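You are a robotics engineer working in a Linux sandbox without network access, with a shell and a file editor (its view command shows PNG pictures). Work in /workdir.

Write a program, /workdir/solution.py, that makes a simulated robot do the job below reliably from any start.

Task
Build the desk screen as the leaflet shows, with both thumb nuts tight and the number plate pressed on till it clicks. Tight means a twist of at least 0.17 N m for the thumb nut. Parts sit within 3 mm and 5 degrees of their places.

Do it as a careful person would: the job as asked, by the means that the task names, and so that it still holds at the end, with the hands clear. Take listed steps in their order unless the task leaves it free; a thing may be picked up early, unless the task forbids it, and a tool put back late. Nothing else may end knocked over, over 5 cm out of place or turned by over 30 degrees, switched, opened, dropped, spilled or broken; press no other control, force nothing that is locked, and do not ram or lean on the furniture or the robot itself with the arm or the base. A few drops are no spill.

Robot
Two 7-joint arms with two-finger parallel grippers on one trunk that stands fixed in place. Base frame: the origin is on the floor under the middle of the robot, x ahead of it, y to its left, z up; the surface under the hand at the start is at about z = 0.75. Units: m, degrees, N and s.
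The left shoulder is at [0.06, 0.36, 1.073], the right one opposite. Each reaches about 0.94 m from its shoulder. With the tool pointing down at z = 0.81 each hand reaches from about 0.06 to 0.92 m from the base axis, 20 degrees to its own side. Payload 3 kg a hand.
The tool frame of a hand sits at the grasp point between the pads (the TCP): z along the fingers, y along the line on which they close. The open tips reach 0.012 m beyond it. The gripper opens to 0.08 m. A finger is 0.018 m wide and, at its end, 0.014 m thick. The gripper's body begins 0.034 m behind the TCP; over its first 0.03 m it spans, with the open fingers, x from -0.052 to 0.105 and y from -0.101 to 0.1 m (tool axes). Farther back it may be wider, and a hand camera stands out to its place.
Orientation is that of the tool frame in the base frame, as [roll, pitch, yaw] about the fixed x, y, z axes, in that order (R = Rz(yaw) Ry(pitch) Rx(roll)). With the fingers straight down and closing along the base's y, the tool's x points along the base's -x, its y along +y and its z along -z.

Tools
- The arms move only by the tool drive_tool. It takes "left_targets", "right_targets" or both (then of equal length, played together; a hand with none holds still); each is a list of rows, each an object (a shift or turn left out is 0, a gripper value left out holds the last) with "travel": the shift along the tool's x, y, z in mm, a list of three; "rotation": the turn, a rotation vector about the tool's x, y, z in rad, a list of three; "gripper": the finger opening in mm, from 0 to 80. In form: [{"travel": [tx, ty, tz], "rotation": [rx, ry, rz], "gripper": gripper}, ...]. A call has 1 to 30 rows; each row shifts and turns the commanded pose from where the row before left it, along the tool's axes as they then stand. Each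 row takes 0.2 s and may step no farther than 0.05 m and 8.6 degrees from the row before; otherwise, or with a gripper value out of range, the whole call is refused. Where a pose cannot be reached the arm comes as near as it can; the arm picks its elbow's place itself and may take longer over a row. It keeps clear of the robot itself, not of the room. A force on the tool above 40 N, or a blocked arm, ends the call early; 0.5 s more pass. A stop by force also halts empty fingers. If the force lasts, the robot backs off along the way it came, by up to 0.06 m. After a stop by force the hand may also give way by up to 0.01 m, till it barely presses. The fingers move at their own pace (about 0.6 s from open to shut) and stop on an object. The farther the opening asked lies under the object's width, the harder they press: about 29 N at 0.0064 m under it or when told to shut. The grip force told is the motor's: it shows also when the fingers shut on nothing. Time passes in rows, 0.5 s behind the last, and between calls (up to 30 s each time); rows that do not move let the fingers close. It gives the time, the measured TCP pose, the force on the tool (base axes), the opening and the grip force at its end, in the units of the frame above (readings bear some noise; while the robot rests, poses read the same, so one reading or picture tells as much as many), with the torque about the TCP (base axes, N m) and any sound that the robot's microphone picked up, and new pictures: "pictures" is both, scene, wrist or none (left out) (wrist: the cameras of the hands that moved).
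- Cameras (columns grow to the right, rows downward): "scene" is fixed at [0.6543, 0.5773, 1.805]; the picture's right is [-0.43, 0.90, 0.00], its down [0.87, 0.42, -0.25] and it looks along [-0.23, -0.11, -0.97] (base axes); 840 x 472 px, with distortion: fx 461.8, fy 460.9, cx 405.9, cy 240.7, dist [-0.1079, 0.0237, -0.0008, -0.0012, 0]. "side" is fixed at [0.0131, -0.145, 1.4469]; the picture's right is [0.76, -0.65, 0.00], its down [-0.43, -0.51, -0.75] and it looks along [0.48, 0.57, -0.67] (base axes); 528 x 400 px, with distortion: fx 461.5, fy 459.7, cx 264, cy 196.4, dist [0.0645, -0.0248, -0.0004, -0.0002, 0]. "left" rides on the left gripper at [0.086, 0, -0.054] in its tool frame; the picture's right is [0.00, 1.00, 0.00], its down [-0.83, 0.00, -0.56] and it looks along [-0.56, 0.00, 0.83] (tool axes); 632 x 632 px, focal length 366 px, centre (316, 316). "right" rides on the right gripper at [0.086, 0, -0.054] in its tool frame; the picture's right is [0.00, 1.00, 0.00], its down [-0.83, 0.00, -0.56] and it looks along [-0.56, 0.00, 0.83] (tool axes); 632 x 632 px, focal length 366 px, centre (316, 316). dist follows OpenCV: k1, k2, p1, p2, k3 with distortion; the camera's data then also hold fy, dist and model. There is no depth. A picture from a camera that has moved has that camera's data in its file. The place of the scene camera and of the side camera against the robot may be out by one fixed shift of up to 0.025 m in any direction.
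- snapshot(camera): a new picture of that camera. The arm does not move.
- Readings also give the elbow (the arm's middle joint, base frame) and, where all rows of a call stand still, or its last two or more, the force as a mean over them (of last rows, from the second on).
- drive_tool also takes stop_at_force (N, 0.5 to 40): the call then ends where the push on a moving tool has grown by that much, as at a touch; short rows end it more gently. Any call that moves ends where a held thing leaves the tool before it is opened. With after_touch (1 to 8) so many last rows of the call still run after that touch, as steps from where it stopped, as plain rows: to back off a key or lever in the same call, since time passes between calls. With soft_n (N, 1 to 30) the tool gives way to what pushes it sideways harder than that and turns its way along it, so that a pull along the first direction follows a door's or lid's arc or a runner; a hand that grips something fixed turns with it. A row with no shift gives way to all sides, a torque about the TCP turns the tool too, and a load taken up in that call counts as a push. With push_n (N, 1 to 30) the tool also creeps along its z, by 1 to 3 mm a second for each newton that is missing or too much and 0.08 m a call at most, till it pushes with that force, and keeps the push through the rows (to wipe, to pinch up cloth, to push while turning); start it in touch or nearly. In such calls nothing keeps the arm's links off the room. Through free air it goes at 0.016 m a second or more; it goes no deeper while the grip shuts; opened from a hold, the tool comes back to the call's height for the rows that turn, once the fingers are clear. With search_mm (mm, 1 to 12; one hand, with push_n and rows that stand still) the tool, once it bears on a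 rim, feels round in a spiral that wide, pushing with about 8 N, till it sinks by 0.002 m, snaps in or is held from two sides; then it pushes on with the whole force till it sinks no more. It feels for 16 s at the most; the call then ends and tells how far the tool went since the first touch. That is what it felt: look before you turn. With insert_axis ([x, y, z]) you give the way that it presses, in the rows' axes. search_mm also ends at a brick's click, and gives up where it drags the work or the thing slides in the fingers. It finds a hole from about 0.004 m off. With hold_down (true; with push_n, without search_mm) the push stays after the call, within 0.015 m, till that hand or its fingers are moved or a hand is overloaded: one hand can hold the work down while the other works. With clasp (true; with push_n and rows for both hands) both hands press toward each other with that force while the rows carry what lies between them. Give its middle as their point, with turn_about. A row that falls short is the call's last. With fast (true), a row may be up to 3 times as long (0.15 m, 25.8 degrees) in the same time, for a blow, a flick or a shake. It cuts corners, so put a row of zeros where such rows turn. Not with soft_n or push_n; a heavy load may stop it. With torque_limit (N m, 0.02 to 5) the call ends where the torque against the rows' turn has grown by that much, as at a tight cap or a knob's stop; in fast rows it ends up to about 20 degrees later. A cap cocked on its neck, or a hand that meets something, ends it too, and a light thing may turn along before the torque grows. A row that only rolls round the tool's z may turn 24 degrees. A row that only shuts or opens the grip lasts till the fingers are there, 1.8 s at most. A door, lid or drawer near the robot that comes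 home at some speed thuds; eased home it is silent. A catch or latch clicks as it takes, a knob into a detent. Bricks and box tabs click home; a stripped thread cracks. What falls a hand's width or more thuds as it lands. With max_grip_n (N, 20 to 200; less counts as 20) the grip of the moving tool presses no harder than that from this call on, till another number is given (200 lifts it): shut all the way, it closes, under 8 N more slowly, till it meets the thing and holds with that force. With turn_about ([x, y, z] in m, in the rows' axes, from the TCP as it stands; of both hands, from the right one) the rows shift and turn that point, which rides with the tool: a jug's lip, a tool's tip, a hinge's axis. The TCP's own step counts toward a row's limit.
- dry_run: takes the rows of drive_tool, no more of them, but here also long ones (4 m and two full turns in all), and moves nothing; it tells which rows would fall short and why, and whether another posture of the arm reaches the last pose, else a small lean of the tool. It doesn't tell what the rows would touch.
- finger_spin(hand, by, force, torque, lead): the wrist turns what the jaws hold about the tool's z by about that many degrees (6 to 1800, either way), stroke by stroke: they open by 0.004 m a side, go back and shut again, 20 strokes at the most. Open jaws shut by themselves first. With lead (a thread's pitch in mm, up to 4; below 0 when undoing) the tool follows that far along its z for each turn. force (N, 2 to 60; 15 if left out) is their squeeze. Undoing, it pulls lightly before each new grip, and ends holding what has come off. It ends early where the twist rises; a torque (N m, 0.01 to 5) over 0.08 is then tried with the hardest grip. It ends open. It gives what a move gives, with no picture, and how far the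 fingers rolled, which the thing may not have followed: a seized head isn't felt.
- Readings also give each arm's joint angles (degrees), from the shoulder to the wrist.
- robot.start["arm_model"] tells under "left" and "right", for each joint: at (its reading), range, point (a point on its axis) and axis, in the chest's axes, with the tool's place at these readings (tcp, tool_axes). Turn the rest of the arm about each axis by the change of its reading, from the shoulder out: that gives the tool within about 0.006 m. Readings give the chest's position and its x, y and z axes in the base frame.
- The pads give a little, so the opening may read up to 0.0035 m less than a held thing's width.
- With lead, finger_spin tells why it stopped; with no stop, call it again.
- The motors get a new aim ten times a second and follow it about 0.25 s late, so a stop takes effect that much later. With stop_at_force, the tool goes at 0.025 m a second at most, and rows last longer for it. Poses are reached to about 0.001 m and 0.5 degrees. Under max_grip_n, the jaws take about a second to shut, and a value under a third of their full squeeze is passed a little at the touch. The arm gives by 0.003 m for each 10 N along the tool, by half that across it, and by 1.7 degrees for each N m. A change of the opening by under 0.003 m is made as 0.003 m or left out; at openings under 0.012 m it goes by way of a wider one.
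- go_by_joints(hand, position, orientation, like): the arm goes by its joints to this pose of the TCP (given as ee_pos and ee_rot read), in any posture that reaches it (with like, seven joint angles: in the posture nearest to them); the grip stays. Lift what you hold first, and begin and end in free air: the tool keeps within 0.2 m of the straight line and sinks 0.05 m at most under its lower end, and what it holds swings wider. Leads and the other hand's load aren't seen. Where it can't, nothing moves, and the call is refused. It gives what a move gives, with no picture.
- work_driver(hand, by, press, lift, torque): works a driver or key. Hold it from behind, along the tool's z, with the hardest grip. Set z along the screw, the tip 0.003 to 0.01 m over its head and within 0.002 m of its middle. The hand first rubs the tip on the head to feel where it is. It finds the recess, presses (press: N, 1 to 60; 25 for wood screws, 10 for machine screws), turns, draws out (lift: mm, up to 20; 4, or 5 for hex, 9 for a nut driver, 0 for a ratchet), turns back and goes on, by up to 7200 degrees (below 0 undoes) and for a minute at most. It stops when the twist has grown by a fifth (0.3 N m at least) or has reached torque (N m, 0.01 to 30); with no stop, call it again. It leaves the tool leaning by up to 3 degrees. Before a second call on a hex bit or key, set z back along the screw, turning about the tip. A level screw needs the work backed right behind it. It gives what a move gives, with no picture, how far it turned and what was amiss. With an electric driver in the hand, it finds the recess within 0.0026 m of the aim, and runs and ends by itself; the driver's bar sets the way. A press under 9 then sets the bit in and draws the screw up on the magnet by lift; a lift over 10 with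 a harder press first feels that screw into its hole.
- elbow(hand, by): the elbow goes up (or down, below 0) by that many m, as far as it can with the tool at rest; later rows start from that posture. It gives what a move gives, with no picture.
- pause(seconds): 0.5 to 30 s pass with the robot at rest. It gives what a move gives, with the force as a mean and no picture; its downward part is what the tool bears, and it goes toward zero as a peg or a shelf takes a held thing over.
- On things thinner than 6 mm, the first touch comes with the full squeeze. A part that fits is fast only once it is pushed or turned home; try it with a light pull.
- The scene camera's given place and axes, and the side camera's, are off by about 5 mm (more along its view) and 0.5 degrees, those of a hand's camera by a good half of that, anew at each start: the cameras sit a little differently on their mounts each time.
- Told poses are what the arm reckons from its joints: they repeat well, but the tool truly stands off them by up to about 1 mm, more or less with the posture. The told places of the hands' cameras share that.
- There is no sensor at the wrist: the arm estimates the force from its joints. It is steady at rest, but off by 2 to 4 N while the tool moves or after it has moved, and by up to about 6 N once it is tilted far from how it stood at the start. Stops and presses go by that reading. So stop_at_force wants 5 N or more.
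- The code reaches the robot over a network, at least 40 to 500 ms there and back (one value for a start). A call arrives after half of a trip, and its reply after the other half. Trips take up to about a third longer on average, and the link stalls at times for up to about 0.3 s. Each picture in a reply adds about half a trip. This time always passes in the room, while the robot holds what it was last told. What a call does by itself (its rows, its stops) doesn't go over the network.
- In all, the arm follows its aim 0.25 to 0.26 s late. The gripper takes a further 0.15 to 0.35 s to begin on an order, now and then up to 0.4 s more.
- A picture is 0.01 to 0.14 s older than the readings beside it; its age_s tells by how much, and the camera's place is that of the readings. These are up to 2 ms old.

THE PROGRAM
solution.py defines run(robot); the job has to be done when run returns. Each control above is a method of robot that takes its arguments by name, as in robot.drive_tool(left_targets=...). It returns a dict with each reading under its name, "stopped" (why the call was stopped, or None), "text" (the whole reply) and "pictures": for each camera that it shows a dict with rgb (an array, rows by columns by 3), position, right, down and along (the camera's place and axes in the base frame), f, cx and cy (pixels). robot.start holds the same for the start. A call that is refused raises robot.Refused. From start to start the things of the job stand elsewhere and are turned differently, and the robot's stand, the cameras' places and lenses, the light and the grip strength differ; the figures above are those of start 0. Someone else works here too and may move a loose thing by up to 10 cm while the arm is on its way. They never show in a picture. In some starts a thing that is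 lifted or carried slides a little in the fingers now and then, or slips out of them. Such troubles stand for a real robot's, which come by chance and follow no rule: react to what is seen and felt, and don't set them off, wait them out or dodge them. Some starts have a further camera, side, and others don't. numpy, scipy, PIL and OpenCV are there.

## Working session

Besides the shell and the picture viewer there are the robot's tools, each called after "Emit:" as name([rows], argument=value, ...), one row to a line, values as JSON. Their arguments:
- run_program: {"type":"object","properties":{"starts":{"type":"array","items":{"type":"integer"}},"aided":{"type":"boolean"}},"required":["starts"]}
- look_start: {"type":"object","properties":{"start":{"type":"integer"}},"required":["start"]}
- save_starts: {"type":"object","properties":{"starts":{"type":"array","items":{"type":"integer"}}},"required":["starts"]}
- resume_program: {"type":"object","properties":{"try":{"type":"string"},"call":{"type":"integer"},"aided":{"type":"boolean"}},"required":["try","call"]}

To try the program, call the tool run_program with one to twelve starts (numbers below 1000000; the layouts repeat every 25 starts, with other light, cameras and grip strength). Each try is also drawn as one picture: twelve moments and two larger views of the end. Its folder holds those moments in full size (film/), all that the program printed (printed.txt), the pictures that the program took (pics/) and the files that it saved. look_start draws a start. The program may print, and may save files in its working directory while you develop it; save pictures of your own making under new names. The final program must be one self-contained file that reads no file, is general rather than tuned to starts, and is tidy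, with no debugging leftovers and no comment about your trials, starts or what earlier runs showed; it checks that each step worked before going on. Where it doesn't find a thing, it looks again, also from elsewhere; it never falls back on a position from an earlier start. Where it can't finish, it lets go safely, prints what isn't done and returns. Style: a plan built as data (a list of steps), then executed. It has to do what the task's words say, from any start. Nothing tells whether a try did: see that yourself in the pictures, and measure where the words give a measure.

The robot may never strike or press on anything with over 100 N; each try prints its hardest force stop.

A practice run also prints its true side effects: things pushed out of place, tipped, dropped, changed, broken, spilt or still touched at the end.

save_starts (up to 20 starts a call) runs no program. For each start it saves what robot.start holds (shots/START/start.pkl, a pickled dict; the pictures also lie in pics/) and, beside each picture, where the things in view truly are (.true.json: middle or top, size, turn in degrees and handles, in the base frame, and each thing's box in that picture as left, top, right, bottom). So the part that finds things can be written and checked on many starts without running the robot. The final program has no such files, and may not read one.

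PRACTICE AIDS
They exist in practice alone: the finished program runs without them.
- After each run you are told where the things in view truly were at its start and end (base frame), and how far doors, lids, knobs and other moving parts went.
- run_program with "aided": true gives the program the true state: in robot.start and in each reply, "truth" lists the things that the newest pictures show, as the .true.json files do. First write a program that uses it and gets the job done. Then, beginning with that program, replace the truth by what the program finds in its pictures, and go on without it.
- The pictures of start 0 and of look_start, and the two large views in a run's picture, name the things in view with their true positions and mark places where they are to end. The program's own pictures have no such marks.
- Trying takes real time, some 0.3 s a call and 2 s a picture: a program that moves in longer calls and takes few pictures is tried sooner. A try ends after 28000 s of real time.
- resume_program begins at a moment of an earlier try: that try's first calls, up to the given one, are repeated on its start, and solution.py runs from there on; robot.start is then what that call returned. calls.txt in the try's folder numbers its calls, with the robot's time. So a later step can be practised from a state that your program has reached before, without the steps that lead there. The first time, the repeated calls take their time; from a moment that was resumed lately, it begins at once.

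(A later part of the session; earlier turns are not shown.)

Emit:
run_program(starts=[50,53,59,62,40,41,42,43,45,49,58,39])

```text
start 50: the program ran to its end; ended at 1111 s after 247 calls; force stops 0; side effects: none; picture: runs/028_start50/film.png
truly, at the start (base frame, m): screen foot middle [0.499, 0.481, 0.769], turned 61.0 degrees; grooved post middle [0.501, 0.201, 0.862], turned -93.0 degrees; grooved post middle [0.58, 0.198, 0.862], turned -3.0 degrees; pin board middle [0.453, 0.842, 0.804], turned 11.0 degrees; joining rail middle [0.473, 0.739, 0.782], turned 11.0 degrees; frosted pane middle [0.463, 0.788, 0.787], turned 11.0 degrees; top rail middle [0.466, 0.103, 0.777], turned -3.0 degrees; thumb nut middle [0.448, 0.151, 0.779], turned -93.0 degrees; thumb nut middle [0.538, 0.147, 0.78], turned -93.0 degrees; number plate middle [0.386, 0.207, 0.792], turned -3.0 degrees; fittings board middle [0.469, 0.158, 0.761], turned -93.0 degrees; light switch rocker middle [0.884, 0.15, 1.193], turned to 7.0 degrees (shut -7.0, open 7.0); panel stand middle [0.462, 0.793, 0.761], turned -79.0 degrees
truly, at the end (base frame, m): screen foot middle [0.499, 0.481, 0.769], turned 61.0 degrees; grooved post middle [0.425, 0.35, 0.869], turned 59.0 degrees; grooved post middle [0.573, 0.612, 0.869], turned -120.0 degrees; pin board middle [0.499, 0.481, 0.838], turned 60.0 degrees; joining rail middle [0.499, 0.481, 0.893], turned 60.0 degrees; frosted pane middle [0.499, 0.481, 0.927], turned 61.0 degrees; top rail middle [0.5, 0.481, 0.963], turned 61.0 degrees; thumb nut middle [0.423, 0.347, 0.975], turned -21.0 degrees; thumb nut middle [0.575, 0.615, 0.975], turned -49.0 degrees; number plate middle [0.5, 0.481, 0.988],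 turned 60.0 degrees; panel stand middle [0.463, 0.793, 0.761], turned -79.0 degrees
truly, parts that move: light switch rocker turns from -7 (shut) to 7 (open) degrees: 7 at the start, 7 to 7 on the way, 7 at the end
While trying to lay the top rail over the studs: the top rail slipped out of the fingers
The desk screen is built.

start 53: the program ran to its end; ended at 1134 s after 265 calls; force stops 0; side effects: none; picture: runs/028_start53/film.png
truly, at the start (base frame, m): screen foot middle [0.452, 0.082, 0.769], turned 107.0 degrees; grooved post middle [0.637, -0.226, 0.862], turned -98.0 degrees; grooved post middle [0.716, -0.237, 0.862], turned -8.0 degrees; pin board middle [0.521, 0.463, 0.804], turned 17.0 degrees; joining rail middle [0.551, 0.362, 0.782], turned 17.0 degrees; frosted pane middle [0.536, 0.41, 0.787], turned 17.0 degrees; top rail middle [0.593, -0.32, 0.777], turned -8.0 degrees; thumb nut middle [0.58, -0.271, 0.779], turned -98.0 degrees; thumb nut middle [0.669, -0.284, 0.78], turned -98.0 degrees; number plate middle [0.523, -0.209, 0.792], turned -8.0 degrees; light switch rocker middle [0.935, -0.25, 1.193], turned to 7.0 degrees (shut -7.0, open 7.0); fittings board middle [0.601, -0.266, 0.761], turned -98.0 degrees; panel stand middle [0.535, 0.415, 0.761], turned -73.0 degrees; screen leaflet middle [0.825, 0.33, 0.883], turned -90.0 degrees
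truly, at the end (base frame, m): screen foot middle [0.452, 0.083, 0.769], turned 119.0 degrees; grooved post middle [0.379, 0.214, 0.869], turned -62.0 degrees; grooved post middle [0.526, -0.048, 0.869], turned 118.0 degrees; pin board middle [0.452, 0.083, 0.838], turned -61.0 degrees; joining rail middle [0.452, 0.083, 0.893], turned -61.0 degrees; frosted pane middle [0.452, 0.083, 0.927], turned -61.0 degrees; top rail middle [0.452, 0.084, 0.963], turned 119.0 degrees; thumb nut middle [0.527, -0.051, 0.975], turned 158.0 degrees; thumb nut middle [0.377, 0.217, 0.975], turned 91.0 degrees; number plate middle [0.452, 0.084, 0.988], turned -61.0 degrees; panel stand middle [0.535, 0.415, 0.761], turned -73.0 degrees
truly, parts that move: light switch rocker turns from -7 (shut) to 7 (open) degrees: 7 at the start, 7 to 7 on the way, 7 at the end
The desk screen is built.

start 59: the program ran to its end; ended at 1181 s after 271 calls; force stops 0; side effects: none; picture: runs/028_start59/film.png
truly, at the start (base frame, m): screen foot middle [0.747, -0.042, 0.769], turned -32.0 degrees; grooved post middle [0.597, -0.111, 0.862], turned -140.0 degrees; grooved post middle [0.648, -0.172, 0.862], turned -50.0 degrees; pin board middle [0.879, 0.25, 0.804], turned -25.0 degrees; joining rail middle [0.834, 0.155, 0.782], turned -25.0 degrees; frosted pane middle [0.856, 0.201, 0.787], turned -25.0 degrees; top rail middle [0.501, -0.152, 0.777], turned -50.0 degrees; thumb nut middle [0.524, -0.107, 0.779], turned -140.0 degrees; thumb nut middle [0.582, -0.175, 0.78], turned -140.0 degrees; number plate middle [0.523, -0.023, 0.792], turned -50.0 degrees; fittings board middle [0.543, -0.117, 0.761], turned -140.0 degrees; panel stand middle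 [0.858, 0.205, 0.761], turned -115.0 degrees
truly, at the end (base frame, m): screen foot middle [0.701, -0.042, 0.769], turned -49.0 degrees; grooved post middle [0.799, -0.155, 0.87], turned 129.0 degrees; grooved post middle [0.604, 0.072, 0.869], turned -50.0 degrees; pin board middle [0.701, -0.042, 0.838], turned -49.0 degrees; joining rail middle [0.701, -0.042, 0.893], turned -49.0 degrees; frosted pane middle [0.701, -0.042, 0.927], turned -49.0 degrees; top rail middle [0.702, -0.042, 0.963], turned -49.0 degrees; thumb nut middle [0.802, -0.158, 0.975], turned -77.0 degrees; thumb nut middle [0.601, 0.075, 0.975], turned -47.0 degrees; number plate middle [0.702, -0.042, 0.988], turned -49.0 degrees
truly, parts that move: light switch rocker turns from -7 (shut) to 7 (open) degrees: 7 at the start, 7 to 7 on the way, 7 at the end
The desk screen is built.

start 62: the program ran to its end; ended at 1022 s after 246 calls; force stops 0; side effects: none; picture: runs/028_start62/film.png
truly, at the start (base frame, m): screen foot middle [0.527, 0.07, 0.769], turned 134.0 degrees; grooved post middle [0.588, -0.196, 0.862], turned -80.0 degrees; grooved post middle [0.667, -0.182, 0.862], turned 10.0 degrees; pin board middle [0.534, 0.417, 0.804], turned -16.0 degrees; joining rail middle [0.504, 0.316, 0.782], turned -16.0 degrees; frosted pane middle [0.518, 0.364, 0.787], turned -16.0 degrees; top rail middle [0.576, -0.299, 0.777], turned 10.0 degrees; thumb nut middle [0.548, -0.257, 0.779], turned -80.0 degrees; thumb nut middle [0.637, -0.241, 0.78], turned -80.0 degrees; number plate middle [0.475, -0.216, 0.792], turned 10.0 degrees; fittings board middle [0.566, -0.245, 0.761], turned -80.0 degrees; screen leaflet middle [0.825, 0.33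, 0.883], turned -90.0 degrees; panel stand middle [0.52, 0.369, 0.761], turned -106.0 degrees
truly, at the end (base frame, m): screen foot middle [0.527, 0.07, 0.769], turned 134.0 degrees; grooved post middle [0.422, 0.178, 0.869], turned -46.0 degrees; grooved post middle [0.632, -0.037, 0.869], turned 133.0 degrees; pin board middle [0.527, 0.071, 0.838], turned -46.0 degrees; joining rail middle [0.527, 0.07, 0.893], turned -46.0 degrees; frosted pane middle [0.527, 0.071, 0.927], turned -46.0 degrees; top rail middle [0.528, 0.07, 0.963], turned -45.0 degrees; thumb nut middle [0.635, -0.04, 0.975], turned 175.0 degrees; thumb nut middle [0.419, 0.181, 0.975], turned 101.0 degrees; number plate middle [0.528, 0.07, 0.988], turned -46.0 degrees; panel stand middle [0.52, 0.369, 0.761], turned -106.0 degrees
truly, parts that move: light switch rocker turns from -7 (shut) to 7 (open) degrees: 7 at the start, 7 to 7 on the way, 7 at the end
The desk screen is built.

start 40: the program ran to its end; ended at 1066 s after 248 calls; force stops 0; side effects: none; picture: runs/028_start40/film.png
truly, at the start (base frame, m): screen foot middle [0.61, 0.065, 0.769], turned 122.0 degrees; grooved post middle [0.69, -0.215, 0.862], turned -103.0 degrees; grooved post middle [0.768, -0.232, 0.862], turned -13.0 degrees; pin board middle [0.619, 0.423, 0.804], turned 6.0 degrees; joining rail middle [0.63, 0.318, 0.782], turned 6.0 degrees; frosted pane middle [0.625, 0.368, 0.787], turned 6.0 degrees; top rail middle [0.639, -0.306, 0.777], turned -13.0 degrees; thumb nut middle [0.63, -0.256, 0.779], turned -103.0 degrees; thumb nut middle [0.718, -0.275, 0.78], turned -103.0 degrees; number plate middle [0.578, -0.19, 0.792], turned -13.0 degrees; panel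 stand middle [0.624, 0.373, 0.761], turned -84.0 degrees; fittings board middle [0.651, -0.252, 0.761], turned -103.0 degrees
truly, at the end (base frame, m): screen foot middle [0.61, 0.065, 0.769], turned 122.0 degrees; grooved post middle [0.53, 0.192, 0.87], turned -59.0 degrees; grooved post middle [0.69, -0.062, 0.87], turned 121.0 degrees; pin board middle [0.61, 0.065, 0.838], turned -58.0 degrees; joining rail middle [0.61, 0.065, 0.893], turned 122.0 degrees; frosted pane middle [0.61, 0.065, 0.927], turned -58.0 degrees; top rail middle [0.61, 0.066, 0.963], turned 122.0 degrees; thumb nut middle [0.692, -0.065, 0.975], turned 148.0 degrees; thumb nut middle [0.528, 0.195, 0.975], turned 99.0 degrees; number plate middle [0.61, 0.066, 0.988], turned 123.0 degrees
The desk screen is built.

start 41: the program ran to its end; ended at 1186 s after 284 calls; force stops 0; side effects: none; picture: runs/028_start41/film.png
truly, at the start (base frame, m): screen foot middle [0.555, 0.062, 0.769], turned 86.0 degrees; grooved post middle [0.588, -0.224, 0.862], turned -101.0 degrees; grooved post middle [0.667, -0.24, 0.862], turned -11.0 degrees; pin board middle [0.491, 0.418, 0.804], turned 10.0 degrees; joining rail middle [0.51, 0.314, 0.782], turned 10.0 degrees; frosted pane middle [0.501, 0.364, 0.787], turned 10.0 degrees; top rail middle [0.54, -0.317, 0.777], turned -11.0 degrees; thumb nut middle [0.529, -0.267, 0.779], turned -101.0 degrees; thumb nut middle [0.618, -0.284, 0.78], turned -101.0 degrees; number plate middle [0.475, -0.202, 0.792], turned -11.0 degrees; fittings board middle [0.55, -0.263, 0.761], turned -101.0 degrees; screen leaflet middle [0.804, 0.225, 0.883], turned -88.0 degrees; panel stand middle [0.5, 0.369, 0.761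], turned -80.0 degrees; light switch rocker middle [0.935, -0.25, 1.193], turned to 7.0 degrees (shut -7.0, open 7.0)
truly, at the end (base frame, m): screen foot middle [0.571, 0.033, 0.769], turned 105.0 degrees; grooved post middle [0.534, 0.178, 0.87], turned -77.0 degrees; grooved post middle [0.609, -0.112, 0.87], turned 104.0 degrees; pin board middle [0.571, 0.033, 0.838], turned -75.0 degrees; joining rail middle [0.571, 0.033, 0.893], turned -75.0 degrees; frosted pane middle [0.571, 0.033, 0.927], turned -75.0 degrees; top rail middle [0.572, 0.033, 0.963], turned 105.0 degrees; thumb nut middle [0.533, 0.182, 0.975], turned 66.0 degrees; thumb nut middle [0.61, -0.115, 0.975], turned 163.0 degrees; number plate middle [0.572, 0.033, 0.988], turned -76.0 degrees; panel stand middle [0.5, 0.369, 0.761], turned -80.0 degrees
truly, parts that move: light switch rocker turns from -7 (shut) to 7 (open) degrees: 7 at the start, 7 to 7 on the way, 7 at the end
While trying to screw the second thumb nut tight: the second thumb nut is not where it was
The desk screen is built.

start 42: the program ran to its end; ended at 1160 s after 271 calls; force stops 0; side effects: none; picture: runs/028_start42/film.png
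truly, at the start (base frame, m): screen foot middle [0.445, 0.424, 0.769], turned -74.0 degrees; grooved post middle [0.575, 0.124, 0.862], turned -89.0 degrees; grooved post middle [0.655, 0.125, 0.862], turned 1.0 degrees; pin board middle [0.51, 0.798, 0.804], turned 1.0 degrees; joining rail middle [0.512, 0.693, 0.782], turned 1.0 degrees; frosted pane middle [0.511, 0.743, 0.787], turned 1.0 degrees; top rail middle [0.546, 0.024, 0.777], turned 1.0 degrees; thumb nut middle [0.525, 0.07, 0.779], turned -89.0 degrees; thumb nut middle [0.615, 0.071, 0.78], turned -89.0 degrees; number plate middle [0.46, 0.122, 0.792], turned 1.0 degrees; fittings board middle [0.545, 0.079, 0.761], turned -89.0 degrees; panel stand middle [0.511, 0.748, 0.761], turned -89.0 degrees
truly, at the end (base frame, m): screen foot middle [0.416, 0.426, 0.769], turned -91.0 degrees; grooved post middle [0.42, 0.576, 0.869], turned -93.0 degrees; grooved post middle [0.412, 0.276, 0.869], turned 87.0 degrees; pin board middle [0.416, 0.426, 0.838], turned 89.0 degrees; joining rail middle [0.416, 0.426, 0.893], turned 89.0 degrees; frosted pane middle [0.416, 0.426, 0.927], turned 89.0 degrees; top rail middle [0.416, 0.427, 0.963], turned 89.0 degrees; thumb nut middle [0.412, 0.272, 0.975], turned 73.0 degrees; thumb nut middle [0.42, 0.58, 0.975], turned -29.0 degrees; number plate middle [0.416, 0.427, 0.988], turned 89.0 degrees; panel stand middle [0.511, 0.748, 0.761], turned -89.0 degrees
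truly, parts that move: light switch rocker turns from -7 (shut) to 7 (open) degrees: 7 at the start, 7 to 7 on the way, 7 at the end
While trying to slide the joining rail onto the pin board: the joining rail slid in the fingers
The desk screen is built.

start 43: the program ran to its end; ended at 1101 s after 260 calls; force stops 0; side effects: none; picture: runs/028_start43/film.png
truly, at the start (base frame, m): screen foot middle [0.528, -0.06, 0.769], turned -3.0 degrees; grooved post middle [0.54, -0.166, 0.862], turned -89.0 degrees; grooved post middle [0.62, -0.165, 0.862], turned 1.0 degrees; pin board middle [0.516, 0.437, 0.804], turned 17.0 degrees; joining rail middle [0.547, 0.337, 0.782], turned 17.0 degrees; frosted pane middle [0.532, 0.385, 0.787], turned 17.0 degrees; top rail middle [0.511, -0.266, 0.777], turned 1.0 degrees; thumb nut middle [0.491, -0.22, 0.779], turned -89.0 degrees; thumb nut middle [0.581, -0.218, 0.78], turned -89.0 degrees; number plate middle [0.425, -0.168, 0.792], turned 1.0 degrees; fittings board middle [0.511, -0.211, 0.761], turned -89.0 degrees; panel stand middle [0.531, 0.389, 0.761], turned -73.0 degrees
truly, at the end (base frame, m): screen foot middle [0.529, -0.03, 0.769], turned -3.0 degrees; grooved post middle [0.679, -0.037, 0.87], turned 176.0 degrees; grooved post middle [0.379, -0.023, 0.87], turned -3.0 degrees; pin board middle [0.529, -0.03, 0.838], turned -2.0 degrees; joining rail middle [0.529, -0.03, 0.893], turned -2.0 degrees; frosted pane middle [0.529, -0.03, 0.927], turned -2.0 degrees; top rail middle [0.529, -0.029, 0.963], turned -2.0 degrees; thumb nut middle [0.683, -0.037, 0.975], turned 81.0 degrees; thumb nut middle [0.376, -0.023, 0.975], turned 126.0 degrees; number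 plate middle [0.529, -0.03, 0.988], turned -2.0 degrees; panel stand middle [0.531, 0.389, 0.761], turned -73.0 degrees
The desk screen is built.

start 45: the program ran to its end; ended at 1156 s after 253 calls; force stops 0; side effects: none; picture: runs/028_start45/film.png
truly, at the start (base frame, m): screen foot middle [0.601, 0.411, 0.769], turned -106.0 degrees; grooved post middle [0.617, 0.135, 0.862], turned -94.0 degrees; grooved post middle [0.697, 0.129, 0.862], turned -4.0 degrees; pin board middle [0.486, 0.768, 0.804], turned 0.0 degrees; joining rail middle [0.486, 0.663, 0.782], turned 0.0 degrees; frosted pane middle [0.486, 0.713, 0.787], turned 0.0 degrees; top rail middle [0.58, 0.037, 0.777], turned -4.0 degrees; thumb nut middle [0.563, 0.086, 0.779], turned -94.0 degrees; thumb nut middle [0.653, 0.079, 0.78], turned -94.0 degrees; number plate middle [0.502, 0.143, 0.792], turned -4.0 degrees; fittings board middle [0.584, 0.092, 0.761], turned -94.0 degrees; light switch rocker middle [0.934, 0.1, 1.193], turned to 7.0 degrees (shut -7.0, open 7.0); panel stand middle [0.486, 0.718, 0.761], turned -90.0 degrees
truly, at the end (base frame, m): screen foot middle [0.602, 0.412, 0.769], turned -100.0 degrees; grooved post middle [0.576, 0.265, 0.869], turned 79.0 degrees; grooved post middle [0.628, 0.56, 0.869], turned -101.0 degrees; pin board middle [0.602, 0.412, 0.838], turned 80.0 degrees; joining rail middle [0.602, 0.412, 0.893], turned 80.0 degrees; frosted pane middle [0.602, 0.412, 0.927], turned 80.0 degrees; top rail middle [0.601, 0.413, 0.963], turned 80.0 degrees; thumb nut middle [0.629, 0.564, 0.975], turned -38.0 degrees; thumb nut middle [0.575, 0.261, 0.975], turned 60.0 degrees; number plate middle [0.601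, 0.413, 0.988], turned -100.0 degrees; panel stand middle [0.486, 0.718, 0.761], turned -90.0 degrees
truly, parts that move: light switch rocker turns from -7 (shut) to 7 (open) degrees: 7 at the start, 7 to 7 on the way, 7 at the end
While trying to screw the first thumb nut tight: the first post is not where it was
The desk screen is built.

start 49: the program ran to its end; ended at 1341 s after 293 calls; force stops 0; side effects: none; picture: runs/028_start49/film.png
truly, at the start (base frame, m): screen foot middle [0.721, 0.033, 0.769], turned 160.0 degrees; grooved post middle [0.649, -0.144, 0.862], turned -82.0 degrees; grooved post middle [0.728, -0.133, 0.862], turned 8.0 degrees; pin board middle [0.586, 0.449, 0.804], turned -4.0 degrees; joining rail middle [0.579, 0.344, 0.782], turned -4.0 degrees; frosted pane middle [0.582, 0.394, 0.787], turned -4.0 degrees; top rail middle [0.633, -0.247, 0.777], turned 8.0 degrees; thumb nut middle [0.607, -0.203, 0.779], turned -82.0 degrees; thumb nut middle [0.696, -0.191, 0.78], turned -82.0 degrees; number plate middle [0.535, -0.16, 0.792], turned 8.0 degrees; fittings board middle [0.626, -0.192, 0.761], turned -82.0 degrees; screen leaflet middle [0.875, 0.38, 0.883], turned -90.0 degrees; panel stand middle [0.583, 0.399, 0.761], turned -94.0 degrees
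truly, at the end (base frame, m): screen foot middle [0.616, 0.078, 0.769], turned 142.0 degrees; grooved post middle [0.735, -0.014, 0.869], turned 141.0 degrees; grooved post middle [0.497, 0.17, 0.869], turned -39.0 degrees; pin board middle [0.616, 0.078, 0.838], turned -38.0 degrees; joining rail middle [0.616, 0.078, 0.893], turned -38.0 degrees; frosted pane middle [0.616, 0.078, 0.927], turned -38.0 degrees; top rail middle [0.616, 0.078, 0.963], turned -38.0 degrees; thumb nut middle [0.738, -0.016, 0.975], turned 151.0 degrees; thumb nut middle [0.494, 0.172, 0.975], turned 104.0 degrees; number plate middle [0.616, 0.078, 0.988], turned -38.0 degrees
truly, parts that move: light switch rocker turns from -7 (shut) to 7 (open) degrees: 7 at the start, 7 to 7 on the way, 7 at the end
While trying to slide the pin board into the grooves: the pin board slid in the fingers
While trying to press the number plate on till it clicks: the number plate slid in the fingers
While trying to press the number plate on till it clicks: the number plate slipped out of the fingers
The desk screen is built.

start 58: the program ran to its end; ended at 1088 s after 258 calls; force stops 0; side effects: none; picture: runs/028_start58/film.png
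truly, at the start (base frame, m): screen foot middle [0.533, 0.094, 0.769], turned -143.0 degrees; grooved post middle [0.658, -0.185, 0.862], turned -110.0 degrees; grooved post middle [0.733, -0.212, 0.862], turned -20.0 degrees; pin board middle [0.499, 0.428, 0.804], turned -6.0 degrees; joining rail middle [0.488, 0.324, 0.782], turned -6.0 degrees; frosted pane middle [0.493, 0.374, 0.787], turned -6.0 degrees; top rail middle [0.596, -0.269, 0.777], turned -20.0 degrees; thumb nut middle [0.593, -0.218, 0.779], turned -110.0 degrees; thumb nut middle [0.678, -0.249, 0.78], turned -110.0 degrees; number plate middle [0.55, -0.147, 0.792], turned -20.0 degrees; fittings board middle [0.615, -0.218, 0.761], turned -110.0 degrees; screen leaflet middle [0.825, 0.33, 0.883], turned -90.0 degrees; panel stand middle [0.494, 0.379, 0.761], turned -96.0 degrees; light switch rocker middle [0.935, -0.25, 1.193], turned to 7.0 degrees (shut -7.0, open 7.0)
truly, at the end (base frame, m): screen foot middle [0.504, 0.065, 0.769], turned -161.0 degrees; grooved post middle [0.645, 0.115, 0.869], turned -162.0 degrees; grooved post middle [0.362, 0.016, 0.869], turned 18.0 degrees; pin board middle [0.504, 0.065, 0.838], turned 19.0 degrees; joining rail middle [0.503, 0.065, 0.893], turned 19.0 degrees; frosted pane middle [0.503, 0.065, 0.927], turned 19.0 degrees; top rail middle [0.503, 0.066, 0.963], turned 19.0 degrees; thumb nut middle [0.649, 0.116, 0.975], turned -5.0 degrees; thumb nut middle [0.358, 0.014, 0.975], turned 127.0 degrees; number plate middle [0.503, 0.066, 0.988], turned 19.0 degrees; panel stand middle [0.494, 0.379, 0.761], turned -96.0 degrees
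truly, parts that move: light switch rocker turns from -7 (shut) to 7 (open) degrees: 7 at the start, 7 to 7 on the way, 7 at the end
The desk screen is built.

start 39: the program ran to its end; ended at 1070 s after 240 calls; force stops 0; side effects: none; picture: runs/028_start39/film.png
truly, at the start (base frame, m): screen foot middle [0.461, 0.028, 0.769], turned 173.0 degrees; grooved post middle [0.594, -0.154, 0.862], turned -104.0 degrees; grooved post middle [0.671, -0.173, 0.862], turned -14.0 degrees; pin board middle [0.465, 0.375, 0.804], turned -17.0 degrees; joining rail middle [0.435, 0.275, 0.782], turned -17.0 degrees; frosted pane middle [0.45, 0.323, 0.787], turned -17.0 degrees; top rail middle [0.54, -0.243, 0.777], turned -14.0 degrees; thumb nut middle [0.532, -0.193, 0.779], turned -104.0 degrees; thumb nut middle [0.62, -0.215, 0.78], turned -104.0 degrees; number plate middle [0.482, -0.126, 0.792], turned -14.0 degrees; panel stand middle [0.451, 0.327, 0.761], turned -107.0 degrees; screen leaflet middle [0.743, 0.346, 0.883], turned -90.0 degrees; light switch rocker middle [0.885, -0.2, 1.193], turned to 7.0 degrees (shut -7.0, open 7.0); fittings board middle [0.554, -0.19, 0.761], turned -104.0 degrees
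truly, at the end (base frame, m): screen foot middle [0.461, 0.028, 0.769], turned 173.0 degrees; grooved post middle [0.61, 0.01, 0.869], turned 172.0 degrees; grooved post middle [0.313, 0.047, 0.869], turned -8.0 degrees; pin board middle [0.461, 0.029, 0.838], turned -7.0 degrees; joining rail middle [0.461, 0.029, 0.893], turned -7.0 degrees; frosted pane middle [0.461, 0.029, 0.927], turned -7.0 degrees; top rail middle [0.462, 0.028, 0.963], turned -7.0 degrees; thumb nut middle [0.309, 0.048, 0.975], turned -62.0 degrees; thumb nut middle [0.614, 0.009, 0.975], turned 165.0 degrees; number plate middle [0.462, 0.028, 0.988], turned -7.0 degrees; panel stand middle [0.451, 0.327, 0.761], turned -107.0 degrees
truly, parts that move: light switch rocker turns from -7 (shut) to 7 (open) degrees: 7 at the start, 7 to 7 on the way, 7 at the end
The desk screen is built.
```

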